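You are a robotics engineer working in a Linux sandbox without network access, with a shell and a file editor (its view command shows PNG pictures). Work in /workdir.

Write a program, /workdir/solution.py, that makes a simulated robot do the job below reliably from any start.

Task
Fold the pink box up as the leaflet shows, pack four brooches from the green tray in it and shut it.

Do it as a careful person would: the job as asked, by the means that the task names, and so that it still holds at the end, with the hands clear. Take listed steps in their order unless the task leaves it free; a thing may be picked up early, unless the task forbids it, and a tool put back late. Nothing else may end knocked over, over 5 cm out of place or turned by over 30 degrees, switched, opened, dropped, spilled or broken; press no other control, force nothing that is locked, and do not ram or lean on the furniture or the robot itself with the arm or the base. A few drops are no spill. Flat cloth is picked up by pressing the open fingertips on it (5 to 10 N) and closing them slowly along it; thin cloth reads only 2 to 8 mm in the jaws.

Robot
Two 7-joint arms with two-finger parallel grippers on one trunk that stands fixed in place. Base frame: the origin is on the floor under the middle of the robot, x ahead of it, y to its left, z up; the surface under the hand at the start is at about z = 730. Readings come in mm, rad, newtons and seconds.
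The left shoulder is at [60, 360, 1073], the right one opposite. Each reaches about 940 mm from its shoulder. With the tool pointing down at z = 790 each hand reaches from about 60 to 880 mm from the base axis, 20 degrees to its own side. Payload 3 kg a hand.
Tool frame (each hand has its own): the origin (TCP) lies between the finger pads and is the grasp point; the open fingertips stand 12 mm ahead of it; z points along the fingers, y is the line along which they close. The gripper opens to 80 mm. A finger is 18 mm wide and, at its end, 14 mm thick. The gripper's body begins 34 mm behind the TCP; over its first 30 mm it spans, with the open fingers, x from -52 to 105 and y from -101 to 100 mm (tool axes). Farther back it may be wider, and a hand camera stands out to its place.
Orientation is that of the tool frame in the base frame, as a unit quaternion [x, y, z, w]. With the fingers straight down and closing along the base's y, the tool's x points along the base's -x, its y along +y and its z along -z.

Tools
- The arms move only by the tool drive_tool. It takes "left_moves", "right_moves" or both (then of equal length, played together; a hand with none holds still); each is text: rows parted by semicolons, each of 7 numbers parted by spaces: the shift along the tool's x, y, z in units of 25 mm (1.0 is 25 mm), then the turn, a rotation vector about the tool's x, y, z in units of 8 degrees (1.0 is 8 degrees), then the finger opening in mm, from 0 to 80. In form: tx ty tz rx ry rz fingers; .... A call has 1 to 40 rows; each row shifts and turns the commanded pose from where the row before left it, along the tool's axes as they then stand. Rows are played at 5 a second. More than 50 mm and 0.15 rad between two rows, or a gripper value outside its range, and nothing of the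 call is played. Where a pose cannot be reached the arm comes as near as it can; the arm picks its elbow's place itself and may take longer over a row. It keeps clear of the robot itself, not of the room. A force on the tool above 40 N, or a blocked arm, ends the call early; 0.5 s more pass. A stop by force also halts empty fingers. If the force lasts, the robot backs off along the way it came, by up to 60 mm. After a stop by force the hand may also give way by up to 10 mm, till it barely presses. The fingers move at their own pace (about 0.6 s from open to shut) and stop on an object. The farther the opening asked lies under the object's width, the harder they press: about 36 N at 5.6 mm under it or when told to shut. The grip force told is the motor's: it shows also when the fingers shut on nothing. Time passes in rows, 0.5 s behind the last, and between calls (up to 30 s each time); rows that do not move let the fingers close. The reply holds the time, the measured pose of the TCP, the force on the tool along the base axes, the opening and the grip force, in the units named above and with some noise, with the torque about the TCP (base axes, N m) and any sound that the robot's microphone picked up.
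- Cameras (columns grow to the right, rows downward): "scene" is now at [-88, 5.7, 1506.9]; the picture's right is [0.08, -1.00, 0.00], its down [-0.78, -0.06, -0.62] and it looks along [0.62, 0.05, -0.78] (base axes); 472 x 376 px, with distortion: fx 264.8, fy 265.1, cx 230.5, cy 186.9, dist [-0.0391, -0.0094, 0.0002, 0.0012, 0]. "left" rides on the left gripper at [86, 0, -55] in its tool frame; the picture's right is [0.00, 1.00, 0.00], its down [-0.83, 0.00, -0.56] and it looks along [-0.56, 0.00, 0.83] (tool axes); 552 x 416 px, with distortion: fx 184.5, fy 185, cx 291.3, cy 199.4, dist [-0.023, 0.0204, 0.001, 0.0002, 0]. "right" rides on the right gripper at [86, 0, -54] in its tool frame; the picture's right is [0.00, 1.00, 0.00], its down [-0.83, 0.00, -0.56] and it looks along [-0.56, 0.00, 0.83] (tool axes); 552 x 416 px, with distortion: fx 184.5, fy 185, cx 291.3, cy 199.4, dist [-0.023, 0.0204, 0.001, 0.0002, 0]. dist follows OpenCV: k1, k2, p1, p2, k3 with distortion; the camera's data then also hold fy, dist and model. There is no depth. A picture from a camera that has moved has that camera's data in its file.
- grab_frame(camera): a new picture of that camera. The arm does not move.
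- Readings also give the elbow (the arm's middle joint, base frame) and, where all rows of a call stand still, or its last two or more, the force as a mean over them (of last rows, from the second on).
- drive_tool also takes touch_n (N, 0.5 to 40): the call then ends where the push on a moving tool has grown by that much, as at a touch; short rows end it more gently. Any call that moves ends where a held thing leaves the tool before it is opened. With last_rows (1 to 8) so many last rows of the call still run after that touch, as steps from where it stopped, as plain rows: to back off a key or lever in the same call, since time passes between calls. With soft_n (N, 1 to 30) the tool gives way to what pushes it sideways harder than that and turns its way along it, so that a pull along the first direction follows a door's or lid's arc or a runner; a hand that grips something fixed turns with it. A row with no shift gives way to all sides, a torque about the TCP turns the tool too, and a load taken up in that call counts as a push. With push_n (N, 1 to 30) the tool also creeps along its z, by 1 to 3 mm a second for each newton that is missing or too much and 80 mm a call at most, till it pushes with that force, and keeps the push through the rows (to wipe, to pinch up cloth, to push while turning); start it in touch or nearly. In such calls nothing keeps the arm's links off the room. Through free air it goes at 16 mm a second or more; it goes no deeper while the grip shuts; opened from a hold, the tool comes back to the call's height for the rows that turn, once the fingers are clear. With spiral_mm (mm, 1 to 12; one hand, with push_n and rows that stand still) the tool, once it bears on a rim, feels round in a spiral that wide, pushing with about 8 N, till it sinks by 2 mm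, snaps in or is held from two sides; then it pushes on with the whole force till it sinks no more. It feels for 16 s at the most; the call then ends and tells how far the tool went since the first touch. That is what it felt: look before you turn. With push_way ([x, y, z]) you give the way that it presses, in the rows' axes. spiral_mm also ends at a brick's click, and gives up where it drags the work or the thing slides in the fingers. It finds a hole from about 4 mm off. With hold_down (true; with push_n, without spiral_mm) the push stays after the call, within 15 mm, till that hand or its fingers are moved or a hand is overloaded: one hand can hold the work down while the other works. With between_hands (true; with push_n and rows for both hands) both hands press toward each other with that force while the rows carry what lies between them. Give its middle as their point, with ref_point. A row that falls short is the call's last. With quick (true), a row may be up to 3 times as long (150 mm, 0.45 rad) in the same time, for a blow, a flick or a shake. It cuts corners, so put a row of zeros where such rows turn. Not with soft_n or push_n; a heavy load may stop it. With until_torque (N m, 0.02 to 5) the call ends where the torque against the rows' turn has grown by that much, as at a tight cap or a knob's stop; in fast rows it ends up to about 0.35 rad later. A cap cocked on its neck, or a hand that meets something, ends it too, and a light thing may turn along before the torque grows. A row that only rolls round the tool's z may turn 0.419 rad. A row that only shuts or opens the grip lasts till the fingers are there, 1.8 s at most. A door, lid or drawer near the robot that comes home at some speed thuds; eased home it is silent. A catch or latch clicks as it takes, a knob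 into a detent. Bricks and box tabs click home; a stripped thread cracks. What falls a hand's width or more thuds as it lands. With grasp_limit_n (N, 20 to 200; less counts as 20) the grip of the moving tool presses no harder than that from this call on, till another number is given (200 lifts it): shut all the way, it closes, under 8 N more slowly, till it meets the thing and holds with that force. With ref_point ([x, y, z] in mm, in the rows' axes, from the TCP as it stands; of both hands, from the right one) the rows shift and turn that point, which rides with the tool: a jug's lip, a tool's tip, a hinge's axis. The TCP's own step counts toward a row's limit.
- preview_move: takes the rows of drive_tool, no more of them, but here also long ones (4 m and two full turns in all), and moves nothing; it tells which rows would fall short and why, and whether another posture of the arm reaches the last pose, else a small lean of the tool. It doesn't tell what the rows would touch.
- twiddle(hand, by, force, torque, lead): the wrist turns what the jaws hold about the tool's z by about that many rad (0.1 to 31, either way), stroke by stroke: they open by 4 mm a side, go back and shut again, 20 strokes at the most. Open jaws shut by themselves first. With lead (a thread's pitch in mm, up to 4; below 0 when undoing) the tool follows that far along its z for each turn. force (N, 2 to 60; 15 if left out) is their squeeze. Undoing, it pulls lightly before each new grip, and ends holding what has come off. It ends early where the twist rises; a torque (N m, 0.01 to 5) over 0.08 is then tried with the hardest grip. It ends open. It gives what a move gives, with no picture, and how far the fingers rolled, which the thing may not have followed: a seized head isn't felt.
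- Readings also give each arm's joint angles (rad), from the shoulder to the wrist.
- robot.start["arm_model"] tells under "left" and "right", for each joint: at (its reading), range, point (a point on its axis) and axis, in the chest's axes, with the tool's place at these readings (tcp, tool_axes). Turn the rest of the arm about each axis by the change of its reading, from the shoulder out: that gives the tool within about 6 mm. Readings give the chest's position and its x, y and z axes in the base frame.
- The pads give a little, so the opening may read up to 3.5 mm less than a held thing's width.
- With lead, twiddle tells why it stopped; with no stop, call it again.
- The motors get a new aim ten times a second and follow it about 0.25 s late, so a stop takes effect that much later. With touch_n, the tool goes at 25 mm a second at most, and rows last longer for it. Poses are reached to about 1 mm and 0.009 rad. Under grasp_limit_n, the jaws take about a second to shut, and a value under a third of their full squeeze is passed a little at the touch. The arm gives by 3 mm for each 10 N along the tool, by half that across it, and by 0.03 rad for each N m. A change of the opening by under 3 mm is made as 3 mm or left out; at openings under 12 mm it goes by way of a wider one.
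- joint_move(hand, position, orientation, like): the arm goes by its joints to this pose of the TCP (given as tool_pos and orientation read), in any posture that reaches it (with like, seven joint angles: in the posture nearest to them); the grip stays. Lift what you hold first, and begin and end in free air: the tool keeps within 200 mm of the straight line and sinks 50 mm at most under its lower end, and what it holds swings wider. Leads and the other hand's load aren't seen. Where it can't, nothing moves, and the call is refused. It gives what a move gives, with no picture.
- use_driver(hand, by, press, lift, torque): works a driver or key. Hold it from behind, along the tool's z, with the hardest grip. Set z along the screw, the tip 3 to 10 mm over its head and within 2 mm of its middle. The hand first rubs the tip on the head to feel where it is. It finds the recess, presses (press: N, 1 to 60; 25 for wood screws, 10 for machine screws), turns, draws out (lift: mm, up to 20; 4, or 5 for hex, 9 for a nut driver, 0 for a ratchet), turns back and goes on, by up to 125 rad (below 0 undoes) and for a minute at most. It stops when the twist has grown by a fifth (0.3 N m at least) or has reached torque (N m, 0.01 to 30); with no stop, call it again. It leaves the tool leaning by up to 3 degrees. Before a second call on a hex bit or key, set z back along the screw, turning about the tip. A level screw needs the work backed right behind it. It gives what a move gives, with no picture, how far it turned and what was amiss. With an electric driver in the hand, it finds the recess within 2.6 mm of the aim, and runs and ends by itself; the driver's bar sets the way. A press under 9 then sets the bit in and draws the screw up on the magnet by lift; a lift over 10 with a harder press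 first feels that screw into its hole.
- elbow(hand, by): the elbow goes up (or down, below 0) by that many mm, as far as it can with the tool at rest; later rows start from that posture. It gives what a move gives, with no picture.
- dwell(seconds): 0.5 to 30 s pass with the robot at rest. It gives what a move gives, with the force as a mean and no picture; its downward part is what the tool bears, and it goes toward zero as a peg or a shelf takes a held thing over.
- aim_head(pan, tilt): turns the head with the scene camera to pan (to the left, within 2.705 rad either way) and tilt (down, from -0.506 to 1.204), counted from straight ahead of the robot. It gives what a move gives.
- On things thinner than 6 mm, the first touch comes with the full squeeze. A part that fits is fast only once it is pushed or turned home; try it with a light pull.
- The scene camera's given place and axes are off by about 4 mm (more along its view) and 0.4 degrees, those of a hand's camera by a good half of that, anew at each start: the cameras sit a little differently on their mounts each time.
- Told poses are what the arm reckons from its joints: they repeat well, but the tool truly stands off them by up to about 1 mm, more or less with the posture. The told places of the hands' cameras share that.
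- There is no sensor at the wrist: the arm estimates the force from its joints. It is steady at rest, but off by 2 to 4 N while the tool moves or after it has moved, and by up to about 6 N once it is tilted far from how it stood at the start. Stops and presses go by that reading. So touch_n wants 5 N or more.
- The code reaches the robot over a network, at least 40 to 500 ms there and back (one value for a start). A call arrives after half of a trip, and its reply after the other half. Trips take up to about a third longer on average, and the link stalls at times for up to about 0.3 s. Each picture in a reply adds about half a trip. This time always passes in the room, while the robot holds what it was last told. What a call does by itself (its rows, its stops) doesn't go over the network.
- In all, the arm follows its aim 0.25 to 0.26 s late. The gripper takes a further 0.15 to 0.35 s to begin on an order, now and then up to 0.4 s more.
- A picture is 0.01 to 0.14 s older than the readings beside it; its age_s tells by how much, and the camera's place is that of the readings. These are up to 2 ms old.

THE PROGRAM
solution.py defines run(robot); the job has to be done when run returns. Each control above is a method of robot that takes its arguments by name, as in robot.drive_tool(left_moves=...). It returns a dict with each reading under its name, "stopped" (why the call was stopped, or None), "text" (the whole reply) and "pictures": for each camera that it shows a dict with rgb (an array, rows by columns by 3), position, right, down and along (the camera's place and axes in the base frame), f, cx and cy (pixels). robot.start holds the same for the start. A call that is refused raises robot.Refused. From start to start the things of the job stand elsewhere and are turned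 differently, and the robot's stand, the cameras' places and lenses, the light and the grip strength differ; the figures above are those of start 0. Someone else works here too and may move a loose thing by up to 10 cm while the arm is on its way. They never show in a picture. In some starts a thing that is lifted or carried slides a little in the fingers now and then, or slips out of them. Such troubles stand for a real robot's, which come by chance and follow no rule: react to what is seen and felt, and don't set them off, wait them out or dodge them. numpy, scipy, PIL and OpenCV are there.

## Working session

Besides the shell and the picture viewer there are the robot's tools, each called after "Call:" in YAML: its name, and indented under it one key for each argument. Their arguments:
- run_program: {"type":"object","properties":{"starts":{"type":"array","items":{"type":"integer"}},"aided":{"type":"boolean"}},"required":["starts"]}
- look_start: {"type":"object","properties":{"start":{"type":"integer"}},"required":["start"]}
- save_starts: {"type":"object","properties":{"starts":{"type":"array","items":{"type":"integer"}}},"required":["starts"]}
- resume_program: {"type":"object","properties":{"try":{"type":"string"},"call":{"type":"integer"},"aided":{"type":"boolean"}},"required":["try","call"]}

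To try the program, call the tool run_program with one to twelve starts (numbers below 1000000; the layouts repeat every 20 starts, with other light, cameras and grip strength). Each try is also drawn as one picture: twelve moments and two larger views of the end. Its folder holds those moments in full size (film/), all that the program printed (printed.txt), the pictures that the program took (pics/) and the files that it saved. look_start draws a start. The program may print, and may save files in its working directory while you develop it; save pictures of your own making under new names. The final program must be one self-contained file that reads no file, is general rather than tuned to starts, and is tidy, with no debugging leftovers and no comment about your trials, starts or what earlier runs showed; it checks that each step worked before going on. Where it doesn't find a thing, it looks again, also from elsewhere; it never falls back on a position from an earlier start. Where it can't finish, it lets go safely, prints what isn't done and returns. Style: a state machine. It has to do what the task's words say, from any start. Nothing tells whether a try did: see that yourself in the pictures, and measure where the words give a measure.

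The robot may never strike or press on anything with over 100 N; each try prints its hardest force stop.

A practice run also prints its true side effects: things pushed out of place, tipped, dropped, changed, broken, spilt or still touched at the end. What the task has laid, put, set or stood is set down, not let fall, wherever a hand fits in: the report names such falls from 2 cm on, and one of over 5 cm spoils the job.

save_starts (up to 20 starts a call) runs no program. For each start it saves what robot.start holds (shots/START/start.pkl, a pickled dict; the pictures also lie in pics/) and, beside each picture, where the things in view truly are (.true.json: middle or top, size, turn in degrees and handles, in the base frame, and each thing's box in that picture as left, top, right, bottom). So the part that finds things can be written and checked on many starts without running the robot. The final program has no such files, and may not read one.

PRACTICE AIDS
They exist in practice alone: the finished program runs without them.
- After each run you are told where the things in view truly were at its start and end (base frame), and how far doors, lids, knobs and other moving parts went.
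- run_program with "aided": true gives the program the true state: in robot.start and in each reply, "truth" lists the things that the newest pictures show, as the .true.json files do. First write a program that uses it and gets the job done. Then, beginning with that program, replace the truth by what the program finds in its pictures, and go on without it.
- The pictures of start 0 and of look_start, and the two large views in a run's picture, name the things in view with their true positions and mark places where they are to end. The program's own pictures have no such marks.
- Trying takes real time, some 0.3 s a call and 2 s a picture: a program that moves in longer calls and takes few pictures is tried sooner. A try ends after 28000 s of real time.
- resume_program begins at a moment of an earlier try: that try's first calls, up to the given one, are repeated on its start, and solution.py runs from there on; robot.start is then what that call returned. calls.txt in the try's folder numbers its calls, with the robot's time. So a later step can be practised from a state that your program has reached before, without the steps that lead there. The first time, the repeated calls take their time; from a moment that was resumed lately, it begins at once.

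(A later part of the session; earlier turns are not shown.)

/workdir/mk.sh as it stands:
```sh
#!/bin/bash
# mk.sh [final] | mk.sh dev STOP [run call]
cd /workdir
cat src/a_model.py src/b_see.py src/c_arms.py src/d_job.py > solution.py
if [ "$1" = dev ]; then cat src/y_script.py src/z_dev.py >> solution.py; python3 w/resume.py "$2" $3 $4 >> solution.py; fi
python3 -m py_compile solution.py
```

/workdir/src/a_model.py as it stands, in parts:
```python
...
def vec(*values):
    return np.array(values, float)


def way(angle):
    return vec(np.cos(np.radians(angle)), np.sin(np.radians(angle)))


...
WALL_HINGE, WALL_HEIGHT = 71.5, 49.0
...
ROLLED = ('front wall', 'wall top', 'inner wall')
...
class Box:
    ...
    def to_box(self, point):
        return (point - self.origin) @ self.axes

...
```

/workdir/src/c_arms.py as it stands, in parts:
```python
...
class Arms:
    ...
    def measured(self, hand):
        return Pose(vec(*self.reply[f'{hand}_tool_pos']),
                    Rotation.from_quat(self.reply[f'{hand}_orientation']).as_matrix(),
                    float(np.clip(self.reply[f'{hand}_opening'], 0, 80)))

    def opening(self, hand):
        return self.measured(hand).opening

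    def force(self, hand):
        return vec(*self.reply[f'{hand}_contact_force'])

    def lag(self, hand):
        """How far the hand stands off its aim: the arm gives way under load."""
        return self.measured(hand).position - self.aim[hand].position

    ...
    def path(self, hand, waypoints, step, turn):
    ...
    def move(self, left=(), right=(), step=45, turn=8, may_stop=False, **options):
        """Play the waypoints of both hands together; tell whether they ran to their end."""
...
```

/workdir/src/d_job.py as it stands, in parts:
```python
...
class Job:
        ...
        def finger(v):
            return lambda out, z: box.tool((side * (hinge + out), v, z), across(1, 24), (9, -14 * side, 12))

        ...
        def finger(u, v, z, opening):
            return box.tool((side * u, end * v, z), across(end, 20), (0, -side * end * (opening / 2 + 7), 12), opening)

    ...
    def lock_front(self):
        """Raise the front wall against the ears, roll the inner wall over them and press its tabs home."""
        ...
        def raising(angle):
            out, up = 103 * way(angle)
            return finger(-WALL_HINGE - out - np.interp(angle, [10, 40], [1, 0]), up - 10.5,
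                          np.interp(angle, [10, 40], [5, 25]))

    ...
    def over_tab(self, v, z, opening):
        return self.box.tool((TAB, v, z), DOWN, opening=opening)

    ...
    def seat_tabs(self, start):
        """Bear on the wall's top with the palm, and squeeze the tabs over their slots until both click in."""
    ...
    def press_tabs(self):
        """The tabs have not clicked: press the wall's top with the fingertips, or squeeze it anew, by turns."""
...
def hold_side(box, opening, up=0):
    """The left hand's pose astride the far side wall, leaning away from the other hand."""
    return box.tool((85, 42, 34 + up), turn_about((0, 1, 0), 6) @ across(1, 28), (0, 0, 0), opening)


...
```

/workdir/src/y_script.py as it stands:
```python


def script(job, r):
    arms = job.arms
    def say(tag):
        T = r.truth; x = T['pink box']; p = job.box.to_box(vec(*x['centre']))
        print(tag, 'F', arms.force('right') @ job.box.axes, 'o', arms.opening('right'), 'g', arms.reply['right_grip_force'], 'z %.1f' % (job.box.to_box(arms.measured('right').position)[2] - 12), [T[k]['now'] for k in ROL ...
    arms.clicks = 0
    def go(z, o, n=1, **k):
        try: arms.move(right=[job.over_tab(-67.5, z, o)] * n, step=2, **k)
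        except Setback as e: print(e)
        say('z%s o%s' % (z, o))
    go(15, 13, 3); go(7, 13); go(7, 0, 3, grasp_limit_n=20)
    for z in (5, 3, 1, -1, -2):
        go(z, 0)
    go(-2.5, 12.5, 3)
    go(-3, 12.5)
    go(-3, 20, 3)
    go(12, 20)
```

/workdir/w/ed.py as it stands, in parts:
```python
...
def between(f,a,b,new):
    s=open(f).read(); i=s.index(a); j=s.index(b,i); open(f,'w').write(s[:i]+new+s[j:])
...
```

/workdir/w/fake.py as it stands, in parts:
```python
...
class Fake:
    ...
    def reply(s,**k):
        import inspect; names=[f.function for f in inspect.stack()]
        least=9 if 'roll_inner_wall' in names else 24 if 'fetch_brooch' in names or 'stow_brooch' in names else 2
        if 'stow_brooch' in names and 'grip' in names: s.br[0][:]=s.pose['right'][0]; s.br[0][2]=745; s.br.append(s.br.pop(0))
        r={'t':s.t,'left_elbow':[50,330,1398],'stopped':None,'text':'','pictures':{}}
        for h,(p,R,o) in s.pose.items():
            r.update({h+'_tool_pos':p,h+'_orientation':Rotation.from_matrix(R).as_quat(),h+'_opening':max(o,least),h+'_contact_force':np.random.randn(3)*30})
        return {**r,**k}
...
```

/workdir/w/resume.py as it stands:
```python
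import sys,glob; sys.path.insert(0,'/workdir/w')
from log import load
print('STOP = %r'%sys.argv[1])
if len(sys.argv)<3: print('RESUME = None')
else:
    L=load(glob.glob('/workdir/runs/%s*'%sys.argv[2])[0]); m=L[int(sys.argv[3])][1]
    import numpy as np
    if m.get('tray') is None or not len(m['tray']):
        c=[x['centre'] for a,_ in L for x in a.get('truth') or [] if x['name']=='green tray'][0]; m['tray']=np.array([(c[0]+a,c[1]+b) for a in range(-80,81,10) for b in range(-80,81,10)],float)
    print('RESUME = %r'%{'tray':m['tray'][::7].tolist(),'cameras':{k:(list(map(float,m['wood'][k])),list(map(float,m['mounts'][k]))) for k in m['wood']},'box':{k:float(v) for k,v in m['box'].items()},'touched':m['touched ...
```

```bash
cd /workdir && cat src/b_see.py; cat w/tr.py; cat w/ed.py
```

```text
# --------------------------------------------------------------- perception

def colour_logs(rgb):
    """Red and blue against green as logarithms, which shade and exposure leave alone."""
    logs = np.log(cv2.GaussianBlur(rgb.astype(np.float32), (0, 0), 0.6) + 4)
    return np.dstack([logs[..., 0] - logs[..., 1], logs[..., 2] - logs[..., 1]])


class Camera:
    """What is learnt of a camera: the table's colour in it, and how it sits on its mount."""

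    def __init__(self, name, shot, over_table):
        self.name, self.mount, self.wood = name, np.zeros(6), vec(0.21, -0.31)
        grid = over_table[0] + np.arange(-100, 150, 4), over_table[1] + np.arange(-400, 400, 4)
        view = View(self, shot)
        logs = view.from_above(colour_logs(shot['rgb']), *grid, 0)[view.from_above(view.clear, *grid, 0) > 0.9]
        for radius in (0.2, 0.15, 0.1, 0.06, 0.06):
            near = np.linalg.norm(logs - self.wood, axis=1) < radius
            if near.any():
                self.wood = np.median(logs[near], axis=0)


class View:
    """One picture, as maps of how pink, wooden, purple and green each pixel is."""

    FINGER_SLOPE = 0.245

    def __init__(self, camera, shot):
        self.camera, self.shot = camera, shot
        self.axes = np.array([shot['right'], shot['down'], shot['along']], float)
        logs, self.light = colour_logs(shot['rgb']), cv2.GaussianBlur(shot['rgb'].astype(np.float32), (0, 0), 0.6)
        red, blue = np.moveaxis(logs - camera.wood.astype(np.float32), 2, 0)
        paleness = np.clip((self.light[..., 0] - 205) / 40, 0, 0.9)  # a highlight washes the colour out
        self.purple = np.clip((blue - 0.55) / 0.25, 0, 1) * (red > -0.05)
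        self.pink = np.clip((red + 0.55 * blue + paleness * (logs[..., 0] + 0.55 * logs[..., 1])) / 0.34, 0, 1.2)
        self.wood = (np.hypot(red / 0.1, blue / 0.15) < 1).astype(np.float32)
        self.green = ((red < -0.33) & (blue < 0.03)).astype(np.float32)
        self.clear = np.ones_like(self.pink)
        if camera.name != 'scene':
            self.clear[int(shot['cy'] + self.FINGER_SLOPE * shot['f']):] = 0
        self.evidence = self.clear * (1.5 * np.minimum(self.pink, 1) - 0.5 - 0.5 * self.wood)

    def placed(self, mount=None):
        mount = self.camera.mount if mount is None else mount
        return self.shot['position'] + mount[:3] @ self.axes, turn_about(mount[3:], 1) @ self.axes

    @property
    def eye(self):
        return self.placed()[0]

    def project(self, points, mount=None):
        eye, axes = self.placed(mount)
        local = (points - eye) @ axes.T
        x, y = np.moveaxis(local[..., :2] / np.maximum(local[..., 2:], 5), -1, 0)
        k1, k2, p1, p2, k3 = self.shot['dist']
        r2 = np.minimum(x * x + y * y, 4)
        gain = 1 + r2 * (k1 + r2 * (k2 + r2 * k3))
        x, y = (x * gain + 2 * p1 * x * y + p2 * (r2 + 2 * x * x),
                y * gain + 2 * p2 * x * y + p1 * (r2 + 2 * y * y))
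        return np.stack([self.shot['f'] * x + self.shot['cx'], self.shot['fy'] * y + self.shot['cy']], -1)

    def from_above(self, layer, xs, ys, height):
        """A map of this picture resampled on a level grid; rows follow xs, columns ys."""
        x, y = np.meshgrid(xs, ys, indexing='ij')
        return sample(layer, self.project(np.dstack([x, y, np.full(x.shape, TABLE + height)])))

    def near(self, box):
        """The pixels that look at the table round the box."""
        rows, columns = np.indices(self.pink.shape)
        rays = np.dstack([(columns - self.shot['cx']) / self.shot['f'], (rows - self.shot['cy']) / self.shot['fy'],
                          np.ones(rows.shape)]) @ self.axes
        u, v, _ = np.moveaxis(box.to_box(self.eye + rays * (TABLE - self.eye[2]) / np.minimum(rays[..., 2:], -1e-3)), 2, 0)
        return (np.abs(u) < 180) & (np.abs(v - 60) < 300)

    def silhouette(self, box):
        return paint(self.pink.shape, [self.project(face) for face in box.faces(self.eye)])


def sample(layer, pixels):
    pixels = pixels.astype(np.float32)
    return cv2.remap(layer, pixels[..., 0], pixels[..., 1], cv2.INTER_LINEAR)


def paint(shape, polygons):
    mask = np.zeros(shape, np.uint8)
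    for polygon in polygons:
        cv2.fillPoly(mask, [np.round(np.clip(polygon, -1e4, 1e4) * 16).astype(np.int32)], 1, shift=4)
    return mask.astype(np.float32)


def support(views, box):
    return sum(float((view.silhouette(box) * view.evidence).sum()) for view in views)


def search_box(views, box, reach, turns, unsure=()):
    """Slide and turn the box over the table until its panels, but for the unsure ones, cover the most pink."""
    cell, half = 4.0, 90
    span = np.arange(-half - reach // cell, half + reach // cell + 1) * cell
    maps = [view.from_above(view.evidence, box['x'] + span, box['y'] + span, CARD) for view in views]
    found = []
    for turn in turns:
        turned, scores = box.changed({'yaw': box['yaw'] + turn}), 0
        for view, evidence in zip(views, maps):
            eye = view.eye
            shadows = [eye + (face - eye) * (TABLE + CARD - eye[2]) / np.minimum(face[:, 2:] - eye[2], -1)
                       for name, face in zip(PANELS, turned.faces(eye)) if name not in unsure]
            shape = paint((2 * half + 1,) * 2, [(s - box.origin)[:, 1::-1] / cell + half for s in shadows])
            scores = scores + cv2.matchTemplate(evidence, shape, cv2.TM_CCORR)
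        _, score, _, (column, row) = cv2.minMaxLoc(scores)
        found.append((score, {'x': box['x'] + span[row + half], 'y': box['y'] + span[column + half],
                              'yaw': turned['yaw']}))
    return box.changed(max(found, key=lambda item: item[0])[1])


def scan_folds(views, box, names):
    """Try each of these folds through its whole range; where the views can't tell, keep it."""
    for name in names:
        if name == ROLLED[0]:
            trials = [dict(zip(ROLLED, angle * vec(*shares))) for angle in range(0, 91, 10)
                      for shares in ((1, 1, 1), (1, 1, 0.2), (1, 0.3, 0.2))]
        elif name not in ROLLED:
            trials = [{name: angle} for angle in range(-50 if 'ear' in name else 0, 111, 5)]
        else:
            continue
        box = max(map(box.changed, [{}, *trials]),
                  key=lambda trial: support(views, trial) - 0.7 * abs(trial[name] - box[name]))
    return box


def rim_pixels(view, box, mount=None):
    """The middle of each piece of rim in the picture, and its outward normal."""
    middles, normals = [], []
    for face in box.faces(view.eye):
        start = view.project(face, mount)
        end = np.roll(start, -1, 0)
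        sense = np.sign(np.sum(start[:, 0] * end[:, 1] - start[:, 1] * end[:, 0]))
        middles.append((start + end) / 2)
        normals.append(sense * (end - start)[:, ::-1] * (1, -1))
    normals = np.vstack(normals)
    return np.vstack(middles), normals / (np.linalg.norm(normals, axis=1, keepdims=True) + 1e-9)


def match_edges(view, box, reach):
    """For the rim pieces on the silhouette: index, normal, and the pink edge's place and offset."""
    middles, normals = rim_pixels(view, box)
    probes = middles[:, None] + normals[:, None] * vec(-3, 2.5, 5)[:, None]
    covered, clear = sample(view.silhouette(box), probes), sample(view.clear, probes)
    index = np.flatnonzero((covered[:, 0] > 0.9) & (covered[:, 1:].max(1) < 0.1) & (clear.min(1) > 0.9))
    middles, normals = middles[index], normals[index]
    if not len(index):
        return index, normals, np.zeros(0), np.zeros(0)
    steps = np.arange(-reach - 3, reach + 3.1, 0.5, dtype=np.float32)
    lines = middles[:, None] + normals[:, None] * steps[:, None]
    kernel = np.float32([[1, 2, 2, 1, 0, -1, -2, -2, -1]]) / 6
    drop = cv2.filter2D(sample(view.pink, lines), -1, kernel) * (sample(view.clear, lines) > 0.9)
    best = 5 + np.argmax((drop * (1 - 0.3 * (steps / reach) ** 2))[:, 5:-5], axis=1)
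    before, peak, after = (drop[np.arange(len(index)), best + k] for k in (-1, 0, 1))
    offsets = steps[best] + np.clip(0.25 * (after - before) / (2 * peak - before - after + 1e-6), -0.5, 0.5)
    offsets[peak < 0.3] = 100
    return index, normals, np.sum(middles * normals, 1) + offsets, offsets


def fit_box(views, box, folds, cameras=(), reaches=(12, 8, 5, 3, 3)):
    """Fit the box's place, its folds (name: leeway) and these cameras' mounts to the pink edges."""
    keys = ['x', 'y', 'yaw', *folds]
    spread = vec(20, 20, 5, *folds.values(), *[2, 2, 2, 0.3, 0.3, 0.3] * len(cameras))
    prior = vec(*[box[key] for key in keys], *np.zeros(6 * len(cameras)))

    def unpack(values):
        return box.changed(dict(zip(keys, values))), dict(zip(cameras, values[len(keys):].reshape(-1, 6)))

    def errors(values, matches):
        trial, mounts = unpack(values)
        return np.concatenate([np.sum(rim_pixels(view, trial, mounts.get(view.camera))[0][index] * normals, 1) - edge
                               for view, (index, normals, edge, _) in zip(views, matches)])

    values = prior.copy()
    for reach in (*reaches, None):
        fitted, mounts = unpack(values)
        for camera, mount in mounts.items():
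            camera.mount = mount
        if reach is None:
            return fitted
        matches = [match_edges(view, fitted, reach) for view in views]
        error = errors(values, matches)
        slopes = np.stack([(errors(values + 0.01 * nudge, matches) - error) / 0.01 for nudge in np.diag(spread)], 1)
        step = np.zeros(len(values))
        for scale in (reach, reach / 2, reach / 4):
            weighted = slopes.T / (1 + ((error + slopes @ step) / scale) ** 2) ** 2
            step = np.linalg.solve(weighted @ slopes + np.eye(len(step)), (prior - values) / spread - weighted @ error)
        values = values + step * spread


def agreement(views, box):
    """The share of the box's silhouette that has a pink edge right on it."""
    offsets = np.concatenate([match_edges(view, box, 3)[3] for view in views])
    return np.sum(np.abs(offsets) < 1.5) / max(len(offsets), 20)


def misfit(view, box, slack=3):
    """Mean width of bare table inside the box's silhouette and of pink just outside it, beyond a slack in pixels."""
    shape = view.silhouette(box)
    core, near, far = cv2.erode(shape, disc(slack)), cv2.dilate(shape, disc(slack)), cv2.dilate(shape, disc(slack + 12))
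    wrong = core * view.wood + (far - near) * (view.pink > 0.7) * (view.purple < 0.5) * view.near(box)
    return (wrong * view.clear).sum() / max(((near - core) * view.clear).sum() / (2 * slack), 100)


def fit_folds(views, box, unsure):
    """Fit the box's place and the unsure folds; the others stay as they are known."""
    leeway = {name: 10 if name in unsure else 1.5 for name in PANELS if name in unsure or abs(box[name]) > 3}
    fitted = fit_box(views, box, dict.fromkeys(leeway, 1), reaches=(12, 6))
    fitted = fit_box(views, scan_folds(views, fitted, unsure), leeway, reaches=(8, 5, 3, 3))
    return fitted.changed({name: box[name] for name in PANELS if name not in unsure})


def track_box(views, box, touched):
    """Fit the box where it was; failing that, round about; failing that, with more of its folds changed."""
    def quality(fit):
        return agreement(views, fit) - 0.1 * misfit(views[0], fit)

    best = fit_folds(views, box, touched)
    for unsure in (touched, ()):
        if quality(best) < 0.75:
            moved = search_box(views, box, 130, range(-30, 31, 3), unsure)
            best = max(best, fit_folds(views, moved, touched), key=quality)
    if quality(best) < 0.75:
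        off = [name for name in PANELS if PANELS[name].parent
               and support(views, scan_folds(views, best, [name])) > support(views, best) + 300]
        off += ROLLED if ROLLED[0] in off else ()
        best = max(best, fit_folds(views, best, [name for name in PANELS if name in off + touched]), key=quality)
    return best


def disc(radius):
    return cv2.getStructuringElement(cv2.MORPH_ELLIPSE, (2 * radius + 1,) * 2)


def find_table_edge(view):
    """The x at which the table top begins."""
    xs, ys = np.arange(150, 900, 2), np.arange(-200, 500, 4)
    top = np.uint8(view.from_above(np.maximum(view.wood, view.pink), xs, ys, 0) > 0.5)
    return float(np.median(xs[cv2.erode(top, np.ones((30, 1), np.uint8), anchor=(0, 0)).argmax(0)]))


def find_tray(view):
    """The points (x, y) that the green tray covers; none where it is not in sight."""
    xs, ys = np.arange(250, 1000, 4), np.arange(-700, 700, 4)
    green = np.uint8(view.from_above(view.green, xs, ys, 7) > 0.5)
    green = cv2.morphologyEx(cv2.morphologyEx(green, cv2.MORPH_OPEN, disc(1)), cv2.MORPH_CLOSE, disc(6))
    count, labels, stats, _ = cv2.connectedComponentsWithStats(green)
    if count < 2 or stats[1:, cv2.CC_STAT_AREA].max() < 300:
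        return np.zeros((0, 2))
    rows, columns = np.nonzero(labels == 1 + stats[1:, cv2.CC_STAT_AREA].argmax())
    return np.stack([xs[rows], ys[columns]], 1).astype(float)


BROOCH_RADIUS, BLOSSOM_RADIUS, BLOSSOM_HEIGHT = 18.5, 16.0, 19.5


def find_brooches(view, around, reach):
    """The brooches within reach of a point, the nearest first: purple blossoms, or their dark green backs."""
    cell = 1.5
    xs, ys = (np.arange(middle - reach, middle + reach, cell) for middle in around[:2])
    purple, green, light, seen = (view.from_above(layer * view.clear, xs, ys, BLOSSOM_HEIGHT)
                                  for layer in (view.purple, view.green, view.green * view.light[..., 1], 1))

    def mean(layer, radius):
        shape = np.float32(disc(round(radius / cell)))
        return cv2.filter2D(layer, -1, shape / shape.sum())

    purple[mean(purple, 55) > 0.6] = 0
    off_tray, rimmed = mean(green, 40) < 0.3, mean(purple, BROOCH_RADIUS + 4) > 0.03
    alone = off_tray & (mean(seen, 25) > 0.99)
    backs = green * (off_tray | (light * mean(green, 40) < 0.7 * mean(light, 40)))
    found = []
    for with_backs in (0, 1):
        for _ in range(8):
            body = purple + with_backs * backs
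            cover = mean(body, BLOSSOM_RADIUS) * (alone | rimmed)
            if cover.max() < 0.45:
                break
            row, column = np.unravel_index(cover.argmax(), cover.shape)
            place = vec(xs[row], ys[column], TABLE)
            for _ in range(6):
                distance = np.hypot(*np.meshgrid(xs - place[0], ys - place[1], indexing='ij'))
                weight = body * (distance < BROOCH_RADIUS) + 1e-9
                place[:2] = weight.sum(1) @ xs / weight.sum(), weight.sum(0) @ ys / weight.sum()
            found.append(place)
            purple[distance < BROOCH_RADIUS + 5] = backs[distance < BROOCH_RADIUS + 5] = 0
    return sorted(found, key=lambda place: np.linalg.norm(place[:2] - around[:2]))


from dev import *
# tr.py run from to hand keys
R=Run(sys.argv[1]); a0,a1=int(sys.argv[2]),int(sys.argv[3]); hands=sys.argv[4]; keys=[k for k in PANELS if (''.join(w[0] for w in k.split()) if ' ' in k else k) in sys.argv[5:]]
f=lambda v:'['+' '.join('%.1f'%x for x in v)+']'
for i in range(a0,min(a1+1,len(R.L))):
    a,m=R.L[i]
    if m['call']=='grab_frame': print(i+1,'pic'); continue
    B=R.box(i); s='%d'%(i+1)
    for h in ('left','right'):
        if h[0] in hands:
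            Q=Rotation.from_quat(a[h+'_orientation']).as_matrix()
            s+=' %s %s F%s o%.1f'%(h[0],f(B.to_box(vec(*a[h+'_tool_pos'])+12*Q[:,2])),f(vec(*a[h+'_contact_force'])@B.axes),a[h+'_opening'])
    if a.get('truth') is not None:
        T=R.true(i); s+=' | %.0f %.0f %.0f '%(*B.to_box(T.origin)[:2],T['yaw']-B['yaw'])+' '.join('%.0f'%T[k] for k in keys)
    print(s,(a['stopped'] or '')[:50],'click'*a['text'].count('click'))
def sub(f,a,b,cnt=1):
    s=open(f).read(); assert s.count(a)>=1,(f,a); open(f,'w').write(s.replace(a,b,cnt))
def between(f,a,b,new):
    s=open(f).read(); i=s.index(a); j=s.index(b,i); open(f,'w').write(s[:i]+new+s[j:])
A,B,C,D,Z=['/workdir/src/'+x for x in ('a_model.py','b_see.py','c_arms.py','d_job.py','z_dev.py')]
```

```bash
cd /workdir && cat > /tmp/e.py <<'E'
import sys; sys.path.insert(0,'/workdir/w')
from ed import *
between(D,"    def seat_tabs(self, start):","    def press_tabs(self):",'''    def seat_tabs(self, start):
        """Squeeze the tabs over their slots, bear on the wall's top with the palm and let them spring in."""
        arms = self.arms

        def jaws(z, opening, rows=1):
            return [self.over_tab(-67.5, z, opening)] * rows

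        arms.move(right=jaws(start, 13, 3) + jaws(7, 13), step=2, may_stop=True)
        arms.move(right=jaws(7, 0, 3), grasp_limit_n=20, may_stop=True)
        arms.move(right=jaws(-2, 0), step=2, may_stop=True)
        arms.move(right=jaws(-2.5, 12.5, 3) + jaws(-3, 12.5) + jaws(-3, 20, 2) + jaws(10, 20), step=4, may_stop=True)
        arms.move(right=jaws(12, 40, 3) + jaws(75, 40), step=15, grasp_limit_n=200)

''')
open('/workdir/src/y_script.py','w').write('''

def script(job, r):
    arms = job.arms; move = arms.move
    def say(tag):
        T = r.truth; x = T['pink box']; p = job.box.to_box(vec(*x['centre']))
        print(tag, 'F', arms.force('right') @ job.box.axes, 'o', arms.opening('right'), 'g', arms.reply['right_grip_force'], 'z %.1f' % (job.box.to_box(arms.measured('right').position)[2] - 12), 'lag', arms.lag('right'), [T[k]['now'] for k in ROLLED], arms.clicks, (arms.reply['stopped'] or '')[30:60])
    def moving(*a, **k):
        x = move(*a, **k); say(x); return x
    arms.move = moving; arms.clicks = 0
    job.seat_tabs(15)
''')
E
python3 /tmp/e.py && ./mk.sh dev script 061_start1 150; cd w; for s in 13 2 5 6 8 9; do echo $s; grep -n "lock_front\|press_tabs" -A1 ../runs/061_start$s/dev.txt | cut -c1-40; done; ls ../runs | tail -12
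```

```text
13
9:[138 t270] lock_front m0.0 a0.90 true 
10-[162 t320] slide_box m0.0 a0.83 true 
2
9:[138 t254] lock_front m0.0 a0.89 true 
10-[163] let_go
5
11:[158 t313] lock_front m0.0 a0.89 true
12-[184 t368] slide_box m0.0 a0.83 true 
6
9:[137 t297] lock_front m0.0 a0.92 true 
10-[160 t351] slide_box m0.0 a0.92 true 
8
9:[138 t269] lock_front m0.0 a0.94 true 
10-[164 t322] slide_box m0.0 a0.88 true 
9
9:[144 t293] lock_front m0.0 a0.93 true 
10-[169 t349] slide_box m0.0 a0.93 true 
060_start4
060_start7
061_start1
061_start13
061_start2
061_start3
061_start5
061_start6
061_start8
061_start9
062_start1
063_start1
```

Call:
resume_program:
  try: "061_start1"
  call: 151
  aided: true

```text
start 1: the program ran to its end; ended at 300 s after 5 calls; force stops 0; side effects: none; picture: runs/064_start1/film.png
truly, at the start (base frame, mm): pink box middle [528.0, 312.0, 731.0], turned -12.0 degrees; brooch middle [597.0, -114.0, 746.0], turned -174.0 degrees; pink box inside top [528.0, 313.0, 733.0], turned -12.0 degrees; brooch middle [664.0, -31.0, 746.0], turned -54.0 degrees; brooch middle [589.0, -40.0, 746.0], turned -94.0 degrees; brooch middle [672.0, -106.0, 746.0], turned -134.0 degrees; pink box right side middle [632.0, 290.0, 731.0], turned to -0.0 degrees (shut 90.0, open 0.0); pink box right back ear middle [651.0, 384.0, 731.0], turned to 0.0 degrees (shut 90.0, open 0.0); pink box right front ear middle [613.0, 195.0, 731.0], turned to -0.0 degrees (shut 90.0, open 0.0); box leaflet middle [823.0, 365.0, 863.0], turned -89.0 degrees; pink box front wall middle [509.0, 217.0, 731.0], turned to -0.0 degrees (shut 90.0, open 0.0); pink box back wall middle [547.0, 406.0, 731.0], turned to -0.0 degrees (shut 90.0, open 0.0); green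 tray middle [631.0, -73.0, 735.0], turned 6.0 degrees; pink box wall top middle [503.0, 190.0, 731.0], turned to -0.0 degrees (shut 90.0, open 0.0); pink box inner wall middle [498.0, 163.0, 731.0], turned to 0.0 degrees (shut 90.0, open 0.0); pink box left side middle [424.0, 333.0, 731.0], turned to -0.0 degrees (shut 90.0, open 0.0)
truly, at the end (base frame, mm): pink box middle [461.0, 255.0, 732.0], turned -3.0 degrees; brooch middle [597.0, -114.0, 746.0], turned -174.0 degrees; pink box inside top [461.0, 257.0, 733.0], turned -3.0 degrees; brooch middle [664.0, -31.0, 746.0], turned -54.0 degrees; brooch middle [589.0, -40.0, 746.0], turned -94.0 degrees; brooch middle [672.0, -106.0, 746.0], turned -134.0 degrees; pink box wall top middle [458.0, 186.0, 781.0], turned to 85.4 degrees (shut 90.0, open 0.0); pink box right front ear middle [510.0, 184.0, 757.0], turned to 89.6 degrees (shut 90.0, open 0.0); pink box inner wall middle [458.0, 190.0, 757.0], turned to 93.8 degrees (shut 90.0, open 0.0); pink box front wall middle [458.0, 183.0, 756.0], turned to 89.4 degrees (shut 90.0, open 0.0); pink box right side middle [543.0, 251.0, 756.0], turned to 89.1 degrees (shut 90.0, open 0.0); pink box right lid wing middle [566.0, 440.0, 732.0], turned to 0.3 degrees (shut 90.0, open 0.0); pink box right back ear middle [519.0, 320.0, 756.0], turned to 90.6 degrees (shut 90.0, open 0.0); pink box left side middle [379.0, 259.0, 756.0], turned to 89.1 degrees (shut 90.0, open 0.0); pink box lid middle [470.0, 442.0, 732.0], turned to 0.0 degrees (shut 90.0, open 0.0); pink box back wall middle [466.0, 351.0, 731.0], turned to -0.0 degrees (shut 90.0, open 0.0)
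truly, parts that move: pink box right side turns from 90 (shut) to 0 (open) degrees: -0 at the start, -0 to 89.1 on the way, 89.1 at the end; pink box right back ear turns from 90 (shut) to 0 (open) degrees: 0 at the start, 0 to 90.7 on the way, 90.6 at the end; pink box right front ear turns from 90 (shut) to 0 (open) degrees: -0 at the start, -0 to 89.7 on the way, 89.6 at the end; pink box front wall turns from 90 (shut) to 0 (open) degrees: -0 at the start, -0 to 90.1 on the way, 89.4 at the end; pink box back wall turns from 90 (shut) to 0 (open) degrees: -0 at the start, -0.2 to -0 on the way, -0 at the end; pink box wall top turns from 90 (shut) to 0 (open) degrees: -0 at the start, -0 to 85.4 on the way, 85.4 at the end; pink box inner wall turns from 90 (shut) to 0 (open) degrees: 0 at the start, 0 to 109.8 on the way, 93.8 at the end; pink box left side turns from 90 (shut) to 0 (open) degrees: -0 at the start, -0 to 89.1 on the way, 89.1 at the end
True F [ 0.1 -3.   6.8] o 12.9 g 0.1 z 8.4 lag [ 0.7 -0.7  1.4] [89.8, 69.7, 108.6] 0 
True F [ 1.6 -1.   5.2] o 9.0 g 20.9 z 8.3 lag [ 0.5 -0.6  1.3] [90.0, 70.3, 109.8] 0 
True F [-3.2 -8.2 22.1] o 9.0 g 21.3 z 8.3 lag [ 1.1  0.2 10.3] [90.1, 70.9, 109.3] 0 
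True F [ 1.8 -0.3  0.4] o 20.2 g 0.0 z 7.6 lag [-0.1 -1.3 -2.4] [89.4, 85.4, 93.8] 2 
True F [-0.1 -0.7 -0.7] o 40.3 g 0.1 z 72.5 lag [ 0.4 -1.4 -2.5] [89.4, 85.4, 93.8] 2
```

```bash
cd /workdir/w && cat fwr.py; python3 fwr.py 061_start3 061_start1 061_start2 061_start5 061_start6 061_start8 061_start9 061_start13 2>&1 | cut -c1-220; cat ../runs/061_start3/dev.txt | cut -c1-200 | head -30
```

```text
from dev import *
for r in sys.argv[1:]:
    R=Run(r)
    for i,(a,m) in enumerate(R.L):
        if 'left_opening' in a and m['box']:
            B=Box(m['box']); p=B.to_box(vec(*a['right_tool_pos']))
            if abs(p[0]-42)<4 and abs(p[1]+90)<5 and 80<p[2]<95 and a['left_opening']<5:
                s='%s #%d x%.0f '%(r,i+1,B['x'])
                for k in (i-5,i-3,i-2,i-1,i,i+1):
                    T=R.true(k); d=B.to_box(T.origin)
                    s+='| %.0f,%.0f,%.0f %.0f %.0f %.0f '%(d[0],d[1],T['yaw']-B['yaw'],T['front wall'],T['wall top'],T['inner wall'])
                T=R.true(i-1)
                print(s,'ears %.0f %.0f sides %.0f %.0f'%(T['far front ear'],T['near front ear'],T['far side'],T['near side']))
061_start3 #146 x546 | 0,3,-0 0 -0 0 | 0,4,-0 0 -0 0 | 1,5,-0 14 9 8 | 1,6,-0 41 40 14 | 0,5,-0 40 71 12 | 0,5,-0 21 128 8  ears 87 88 sides 84 85
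061_start3 #231 x536 | -1,1,1 -0 83 6 | -1,1,1 -0 83 6 | -1,1,1 -0 83 6 | -0,0,1 -0 83 9 | -1,1,1 -1 82 9 | 0,2,-0 -0 127 11  ears 87 86 sides 83 80
061_start1 #146 x461 | 0,1,-0 0 -0 0 | 1,1,-0 0 -0 0 | 1,1,-0 18 9 8 | 0,2,-0 64 9 8 | 0,2,-0 85 5 5 | 0,2,-0 91 58 32  ears 86 87 sides 84 84
061_start2 #147 x484 | 1,2,0 0 -0 0 | 1,2,0 0 -0 0 | 1,2,0 17 9 8 | 1,3,-1 64 9 8 | 1,3,-1 84 5 4 | 1,3,0 91 59 30  ears 88 85 sides 84 84
061_start5 #167 x464 | -0,0,-0 0 -0 0 | 2,-0,1 0 -0 0 | 1,0,1 19 9 8 | 1,0,1 66 9 8 | 1,0,1 86 6 5 | 1,0,-0 91 58 31  ears 88 88 sides 84 84
061_start6 #146 x457 | 1,2,0 0 -0 0 | 2,2,0 0 -0 0 | 1,2,0 18 9 8 | 1,3,0 65 8 7 | 1,3,0 85 5 4 | 1,4,0 92 62 22  ears 87 89 sides 84 84
061_start8 #147 x494 | 1,2,0 0 -0 0 | 2,2,0 0 -0 0 | 2,2,0 16 10 9 | 2,3,0 64 9 8 | 2,3,0 84 5 5 | 2,4,0 92 63 20  ears 87 88 sides 84 84
061_start9 #153 x467 | 1,2,-0 0 -0 0 | 1,1,1 0 -0 0 | 1,2,-0 17 9 8 | 1,3,-0 64 9 8 | 1,2,-0 84 5 5 | 1,3,-0 92 63 21  ears 87 88 sides 84 85
061_start13 #147 x464 | 1,1,0 0 -0 0 | 1,1,0 0 -0 0 | 1,1,0 18 9 8 | 1,2,0 66 8 7 | 1,2,0 85 5 5 | 1,3,-1 92 61 19  ears 87 88 sides 84 83
[12 t29] slide_blank m-1.0 a-1.00 true 651 265 y-7 err 0.4 -1.5 -0.6 |
[22 t50] slide_blank m0.0 a0.95 true 558 242 y-3 err -0.4 -2.2 -0.7 |
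[32 t67] fold_side 1 m0.0 a0.90 true 542 204 y-1 err -0.6 -2.6 -0.8 |
[55 t121] fold_side -1 m0.0 a0.87 true 540 207 y1 err -1.7 -2.4 -0.9 | fs 80/82 fbe -19/-17 ffe -19/-17
[81 t180] fold_ear 1 -1 m0.0 a0.88 true 543 207 y-1 err 0.4 -1.9 -0.6 | fs 80/82 fbe -19/-17 ffe -19/-17 ns 86/84 nbe -29/-30 nfe -32/-30
[95 t210] fold_ear 1 1 m0.0 a0.84 true 544 208 y-2 err -0.5 -2.4 -0.5 | fs 80/83 fbe -19/-17 ffe 101/88 ns 86/84 nbe -29/-30 nfe -32/-30
[109 t240] fold_ear -1 -1 m0.0 a0.86 true 545 209 y-3 err 0.2 -2.2 -0.3 | fs 80/83 fbe 89/92 ffe 101/87 ns 86/84 nbe -29/-30 nfe -32/-30
[123 t271] fold_ear -1 1 m0.0 a0.86 true 545 208 y-3 err 0.4 -2.3 -0.9 | fs 80/83 fbe 89/92 ffe 101/87 ns 86/85 nbe -29/-30 nfe 85/89
[137 t302] lock_front m0.0 a0.82 true 546 206 y-4 err 0.3 -1.6 -0.8 | fs 80/83 fbe 89/92 ffe 101/87 ns 86/85 nbe 88/92 nfe 85/88
[161] let_go
[170 t386] slide_box m0.1 a0.68 true 519 159 y15 err -0.5 -0.1 -0.2 | fw 4/2 wt 39/94 iw 68/8 fs 72/77 fbe 89/91 ffe 21/88 ns 86/81 nbe 88/91 nfe 85/89
[181 t415] fold_ear 1 -1 m0.0 a0.69 true 532 192 y0 err -0.5 -0.7 -0.9 | fw 4/2 wt 39/94 iw 68/8 fs 83/83 fbe 89/91 ffe 21/88 ns 86/81 nbe 88/91 nfe 85/88
[195 t455] lock_front m0.1 a0.65 true 532 194 y-1 err -0.4 -0.8 -1.1 | fw 4/1 wt 39/75 iw 68/5 fs 83/83 fbe 89/91 ffe 92/88 ns 86/81 nbe 88/90 nfe 85/86
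[198] let_go
[203 t482] lock_front m0.0 a0.71 true 532 193 y-1 err 0.5 -0.7 -1.1 | fw 2/-0 wt 45/75 iw 41/6 fs 83/83 fbe 89/91 ffe 92/87 ns 86/81 nbe 88/90 nfe 85/86
[222] let_go
[227 t547] lock_front m0.0 a0.73 true 536 191 y-3 err 0.4 -1.0 -0.6 | fw 2/-0 wt 46/83 iw 51/6 fs 83/83 fbe 89/91 ffe 92/87 ns 86/80 nbe 88/89 nfe 85/86
[246] let_go
[255 t630] slide_box m0.0 a0.56 true 515 139 y16 err -0.4 -0.9 0.2 | fw 4/2 wt 62/94 iw 48/10 fs 73/77 fbe 89/90 ffe 92/88 ns 86/78 nbe 88/89 nfe 85/89
[266 t661] lock_front m0.0 a0.62 true 531 192 y0 err -0.2 -0.1 -0.6 | fw 4/2 wt 62/94 iw 48/10 fs 83/83 fbe 89/90 ffe 92/87 ns 86/78 nbe 88/89 nfe 85/88
[296 t736] lock_front m0.0 a0.67 true 526 169 y4 err -1.5 0.1 -1.3 | fw 10/0 wt 18/132 iw 16/50 fs 81/83 fbe 89/90 ffe 92/96 ns 86/78 nbe 88/89 nfe 85/88
[298] let_go
[311] let_go
[327] let_go
[343] let_go
[345] let_go
[361] let_go
[377] let_go
[393] let_go
[394] let_go
```

```bash
cd /workdir && cat > /tmp/e.py <<'E'
import sys; sys.path.insert(0,'/workdir/w')
from ed import *
between(D,"        def raising(angle):","        arms.move(left=[hold_side(box, 44, 60)], right=[finger(-195, 120, 5)",'''        def raising(angle):
            lean = np.interp(angle, [8, 14, 22, 30], [5, 13, 20, 25])
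            out, up = 104 * way(angle) - 10.5 * way(90 - lean)
            return finger(-WALL_HINGE - out, up, lean)

''')
open('/workdir/src/y_script.py','w').write('''

def script(job, r):
    arms = job.arms; move = arms.move
    def say(tag):
        T = r.truth; x = T['pink box']; p = job.box.to_box(vec(*x['centre']))
        print(tag, p[:2], 'F', arms.force('right') @ job.box.axes, 'tip', job.box.to_box(arms.measured('right').position), [T[k]['now'] for k in ROLLED], arms.clicks, (arms.reply['stopped'] or '')[30:60])
    def moving(*a, **k):
        x = move(*a, **k); say(x); return x
    arms.move = moving; arms.clicks = 0
    job.lock_front()
''')
E
python3 /tmp/e.py && ./mk.sh dev script 061_start3 136
```

```text
(no output)
```

Call:
resume_program:
  try: "061_start3"
  call: 137
  aided: true

```text
start 3: the program ran to its end; ended at 353 s after 19 calls; force stops 1, the hardest at 40 N; side effects: none; picture: runs/065_start3/film.png
truly, at the start (base frame, mm): pink box middle [651.0, 265.0, 731.0], turned -7.0 degrees; brooch middle [599.0, -172.0, 746.0], turned 101.0 degrees; pink box inside top [651.0, 267.0, 733.0], turned -7.0 degrees; brooch middle [695.0, -126.0, 746.0], turned -19.0 degrees; brooch middle [624.0, -101.0, 746.0], turned 21.0 degrees; brooch middle [670.0, -196.0, 746.0], turned 61.0 degrees; green tray middle [647.0, -149.0, 735.0], turned 161.0 degrees; pink box left back ear middle [558.0, 374.0, 731.0], turned to 0.0 degrees (shut 90.0, open 0.0); pink box back wall middle [663.0, 361.0, 731.0], turned to -0.0 degrees (shut 90.0, open 0.0); pink box left side middle [546.0, 279.0, 731.0], turned to -0.0 degrees (shut 90.0, open 0.0); pink box left lid wing middle [580.0, 466.0, 731.0], turned to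 0.0 degrees (shut 90.0, open 0.0); pink box lid middle [674.0, 451.0, 731.0], turned to 0.0 degrees (shut 90.0, open 0.0); pink box right back ear middle [768.0, 347.0, 731.0], turned to 0.0 degrees (shut 90.0, open 0.0); pink box left front ear middle [534.0, 182.0, 731.0], turned to -0.0 degrees (shut 90.0, open 0.0); pink box right lid wing middle [770.0, 442.0, 731.0], turned to 0.0 degrees (shut 90.0, open 0.0); pink box right side middle [757.0, 252.0, 731.0], turned to -0.0 degrees (shut 90.0, open 0.0)
truly, at the end (base frame, mm): pink box middle [546.0, 205.0, 732.0], turned -4.0 degrees; brooch middle [599.0, -172.0, 746.0], turned 101.0 degrees; pink box inside top [546.0, 207.0, 733.0], turned -4.0 degrees; brooch middle [695.0, -126.0, 746.0], turned -19.0 degrees; brooch middle [624.0, -101.0, 746.0], turned 21.0 degrees; brooch middle [670.0, -196.0, 746.0], turned 61.0 degrees; pink box wall top middle [541.0, 137.0, 781.0], turned to 87.8 degrees (shut 90.0, open 0.0); pink box right front ear middle [594.0, 133.0, 756.0], turned to 89.6 degrees (shut 90.0, open 0.0); pink box inner wall middle [542.0, 140.0, 757.0], turned to 91.4 degrees (shut 90.0, open 0.0); pink box front wall middle [541.0, 133.0, 756.0], turned to 89.4 degrees (shut 90.0, open 0.0); pink box right side middle [628.0, 199.0, 756.0], turned to 89.1 degrees (shut 90.0, open 0.0); pink box left front ear middle [489.0, 140.0, 756.0], turned to 89.6 degrees (shut 90.0, open 0.0); pink box right lid wing middle [655.0, 388.0, 732.0], turned to 0.4 degrees (shut 90.0, open 0.0); pink box right back ear middle [605.0, 268.0, 756.0], turned to 91.4 degrees (shut 90.0, open 0.0); pink box left side middle [465.0, 211.0, 756.0], turned to 89.2 degrees (shut 90.0, open 0.0); pink box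 lid middle [560.0, 392.0, 732.0], turned to -0.0 degrees (shut 90.0, open 0.0)
truly, parts that move: pink box left back ear turns from 90 (shut) to 0 (open) degrees: 0 at the start, -52.4 to 172 on the way, 91.6 at the end; pink box back wall turns from 90 (shut) to 0 (open) degrees: -0 at the start, -0.4 to 0.4 on the way, 0.1 at the end; pink box left side turns from 90 (shut) to 0 (open) degrees: -0 at the start, -0.1 to 153.8 on the way, 89.2 at the end; pink box left lid wing turns from 90 (shut) to 0 (open) degrees: 0 at the start, 0 to 0.3 on the way, 0.3 at the end; pink box lid turns from 90 (shut) to 0 (open) degrees: 0 at the start, -0.4 to 0 on the way, -0 at the end; pink box right back ear turns from 90 (shut) to 0 (open) degrees: 0 at the start, -33.3 to 172 on the way, 91.4 at the end; pink box left front ear turns from 90 (shut) to 0 (open) degrees: -0 at the start, -52.4 to 160.3 on the way, 89.6 at the end; pink box right lid wing turns from 90 (shut) to 0 (open) degrees: 0 at the start, 0 to 0.4 on the way, 0.4 at the end
True [0.6 0.4] F [-1.2  2.7 -1. ] tip [  42.  -209.3   81.1] [0.0, -0.0, 0.0] 0 
True [0.6 0.4] F [-1.7  0.3 -0.6] tip [  41.8 -205.5   25.9] [0.0, -0.0, 0.0] 0 
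True [0.5 1.4] F [-1.6  0.4 -0.7] tip [  41.9 -205.5   25.9] [0.0, -0.0, 0.0] 0 
True [1.6 0.4] F [-0.3 -0.3 -1.5] tip [  41.9 -201.    14.7] [0.0, -0.0, 0.0] 0 
True [1.5 1.4] F [-0.8 -2.4 -0.9] tip [  42.1 -189.    14.2] [-0.3, -0.0, 0.0] 0 
True [0.6 0.4] F [ 0.5 -0.6 -4.2] tip [  42.2 -175.9   47.3] [18.8, 9.5, 8.6] 0 
True [0.5 1.4] F [-1.3 -3.1 -1. ] tip [  41.3 -112.5   96.4] [67.7, 8.4, 7.3] 0 
True [0.5 1.4] F [-1.4 -1.7  0. ] tip [ 41.3 -91.6  87.1] [84.1, 5.1, 4.4] 0 
True [-0.5  2.3] F [-2.  -4.7  6.8] tip [ 42.4 -61.   59.6] [91.4, 61.9, 24.1] 0 
True [-0.6  3.3] F [ 0.5 -2.9  5.2] tip [ 42.7 -60.3  58.8] [91.2, 64.1, 23.7] 0 
True [1.2 6.4] F [0.6 0.3 4.4] tip [ 42.4 -58.   46.4] [90.5, 66.0, 58.5] 0 
True [0.6 0.4] F [-1.2  0.6  1.8] tip [ 42.  -58.6  28.3] [88.4, 92.5, 57.6] 0 
True [0.6 0.4] F [-1.5  1.4  6.1] tip [ 42.5 -67.9  29.5] [89.9, 72.1, 108.1] 0 
True [ 0.8 -2.6] F [-0.2 -1.5  9.5] tip [ 42.9 -67.8  23. ] [89.3, 71.6, 101.5] 0 
True [ 0.7 -0.6] F [ 1.1 -0.   7.7] tip [ 42.8 -68.5  22.2] [90.0, 70.5, 109.6] 0 
True [ 0.7 -0.6] F [-5.  -6.8 23.7] tip [ 42.9 -68.4  21.6] [90.0, 74.4, 105.9] 0 
True [ 0.7 -0.6] F [-0.2 -0.5  0.6] tip [ 42.2 -68.4  21.3] [89.4, 87.8, 91.4] 2 
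True [ 0.7 -0.6] F [-0.4  0.4 -2.4] tip [ 42.2 -68.8  86.9] [89.4, 87.8, 91.4] 2
```

```bash
cd /workdir/w && cat gap.py | head -70; python3 tr.py 061_start8 226 234 lr; grep -n "fold_flap" ../runs/061_start8/printed.txt | head -3; cut -c1-100 ../runs/061_start8/dev.txt | sed -n 10,30p
```

```text
from dev import *
import arm, geom
from scipy.spatial.distance import cdist
def ik(h,q,pose):
    q=np.array(q,float)
    for _ in range(30):
        P,A,t,T=arm.fk(h,q)
        e=np.r_[pose.position-t,200*Rotation.from_matrix(pose.axes@T.T).as_rotvec()]
        J=np.vstack([np.cross(A,t-P).T,200*A.T])
        q+=0.7*np.linalg.pinv(J)@e
    return q
def gap(ql,ol,pose):
    L,pl=arm.spheres('left',ql)
    n=[s[0] for s in L]; c=[s[1] for s in L]; r=[s[2] for s in L]
    W=geom.world((*pl,ol)); W.pop('wrist')
    for k,P in W.items(): P=P[::5]; n+=[k]*len(P); c+=list(P); r+=[0]*len(P)
    W=geom.world(tuple(pose)); W.pop('wrist'); Q=np.vstack([P[::3] for P in W.values()])
    D=cdist(np.array(c),Q)-np.array(r)[:,None]; i=D.min(1).argmin()
    return round(D.min()),n[i]
if __name__=='__main__':
  for r in ('060_start13','060_start1','060_start0','060_start4','060_start7','060_start10','060_start16'):
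    R=Run(r); J=Job.__new__(Job)
    for i,(a,m) in enumerate(R.L):
        if 'left_opening' in a and m['box']:
            B=Box(m['box']); p=B.to_box(vec(*a['right_tool_pos']))
            if abs(p[0]-42)<4 and abs(p[1]+90)<5 and 80<p[2]<95 and a['left_opening']<5: break
    J.box=B; q=a['left_joint angles']; s='%s y%.0f elbow %s'%(r,B['y'],np.round(a['left_elbow']))
    for v,lean,out in ((40,22,0),(40,30,0),(44,28,0),(40,22,8),(44,28,8)):
        q2=ik('left',q,B.tool((82,v,34),turn_about((0,1,0),out)@across(1,lean),(0,0,0)))
        s+=' '+str(min(gap(q2,3,J.rolling(an)) for an in range(85,-1,-10)))+'%.2f'%q2[5]
    print(s)
227 l [41.0 252.7 80.4] F[-0.2 -0.2 0.4] o0.0 r [-19.4 -200.3 160.8] F[-1.9 -1.1 1.7] o0.0 | 0 0 1   
228 pic
229 l [40.1 252.8 10.3] F[1.2 0.2 -0.6] o0.0 r [-19.5 -200.3 160.8] F[-2.2 -0.7 1.2] o0.0 | 0 0 1   
230 l [40.0 253.8 3.0] F[-2.0 0.4 7.5] o0.0 r [-19.5 -200.3 160.8] F[-2.2 -0.7 1.2] o0.0 | 0 0 1   
231 l [40.3 316.6 8.4] F[0.3 -0.7 -0.9] o0.0 r [-19.3 -200.2 160.7] F[-2.2 -0.7 1.2] o0.0 | 0 0 1   
232 l [40.2 316.9 8.4] F[1.1 0.0 -1.5] o0.0 r [-12.3 140.8 108.9] F[-0.4 1.6 1.3] o0.0 | 0 0 1   
233 l [39.8 316.5 188.8] F[1.1 0.4 -1.1] o0.0 r [-12.7 141.1 189.0] F[-1.1 -0.3 1.4] o0.0 | 0 0 1   
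234 l [40.0 316.5 188.5] F[0.5 0.4 -1.2] o0.0 r [-20.3 -200.0 159.6] F[-1.0 1.2 0.6] o0.0 | 0 0 1   
235 l [0.2 159.7 209.9] F[1.8 0.9 -0.9] o0.0 r [-20.4 -199.9 159.7] F[-1.2 0.6 0.6] o0.0 | 0 0 1   
1:fold_flap: the right hand fell short
3:fold_flap: the right hand fell short
5:fold_flap: the right hand fell short
[164 t322] slide_box m0.0 a0.88 true 495 205 y2 err -0.9 -0.1 -0.5 | fw 90/90 wt 90/80 iw 90/99 fs 9
[176 t345] fold_wing 1 m0.0 a0.87 true 482 91 y0 err -0.3 -0.5 -0.5 | fw 90/90 wt 90/80 iw 90/100 fs
[200 t390] fold_wing -1 m0.0 a0.85 true 484 92 y0 err -1.0 0.4 0.1 | fw 90/90 wt 90/80 iw 90/100 fs 
[226 t437] fold_flap m0.0 a0.93 true 485 93 y0 err -0.4 -0.4 -0.6 | fw 90/90 wt 90/80 iw 90/100 fs 9
[232] let_go
[237 t460] fold_flap m0.0 a0.89 true 485 93 y0 err -0.7 -0.3 -0.6 | fw 90/90 wt 90/80 iw 90/100 flap
[243] let_go
[248 t483] fold_flap m0.0 a0.93 true 485 93 y0 err -0.3 -0.3 -0.6 | fw 90/90 wt 90/80 iw 90/100 flap
[254] let_go
[259 t506] fold_flap m0.0 a0.91 true 485 93 y0 err -0.5 -0.4 -0.7 | fw 90/90 wt 90/80 iw 90/100 fs 9
[265] let_go
[270 t529] fold_flap m0.0 a0.93 true 485 93 y0 err -0.2 -0.2 -0.6 | fw 90/90 wt 90/80 iw 90/100 flap
[276] let_go
[281 t552] fold_flap m0.0 a0.92 true 485 93 y0 err -0.3 -0.2 -0.7 | fw 90/90 wt 90/80 iw 90/100 flap
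[287] let_go
[293 t575] fold_flap m0.0 a0.92 true 485 93 y0 err 0.1 -0.1 -0.6 | fw 90/90 wt 90/80 iw 90/100 flap 
[316 t623] raise_back_wall m0.0 a0.93 true 486 93 y-1 err -0.5 -0.4 -0.0 | fw 90/90 wt 90/80 iw 90/1
[331 t659] fetch_brooch 0 m0.0 a0.92 true 486 92 y-1 err -0.2 -0.3 -0.4 | fw 90/90 wt 90/78 iw 90/10
[347 t686] stow_brooch 0 m0.0 a0.91 true 486 92 y-1 err 0.1 -0.5 -0.4 | fw 90/90 wt 90/78 iw 90/100 
[357 t705] fetch_brooch 1 m0.0 a0.92 true 486 93 y-1 err 0.1 -1.2 -0.4 | fw 90/90 wt 90/78 iw 90/100
    packed [[4.0, 36.0]]
```

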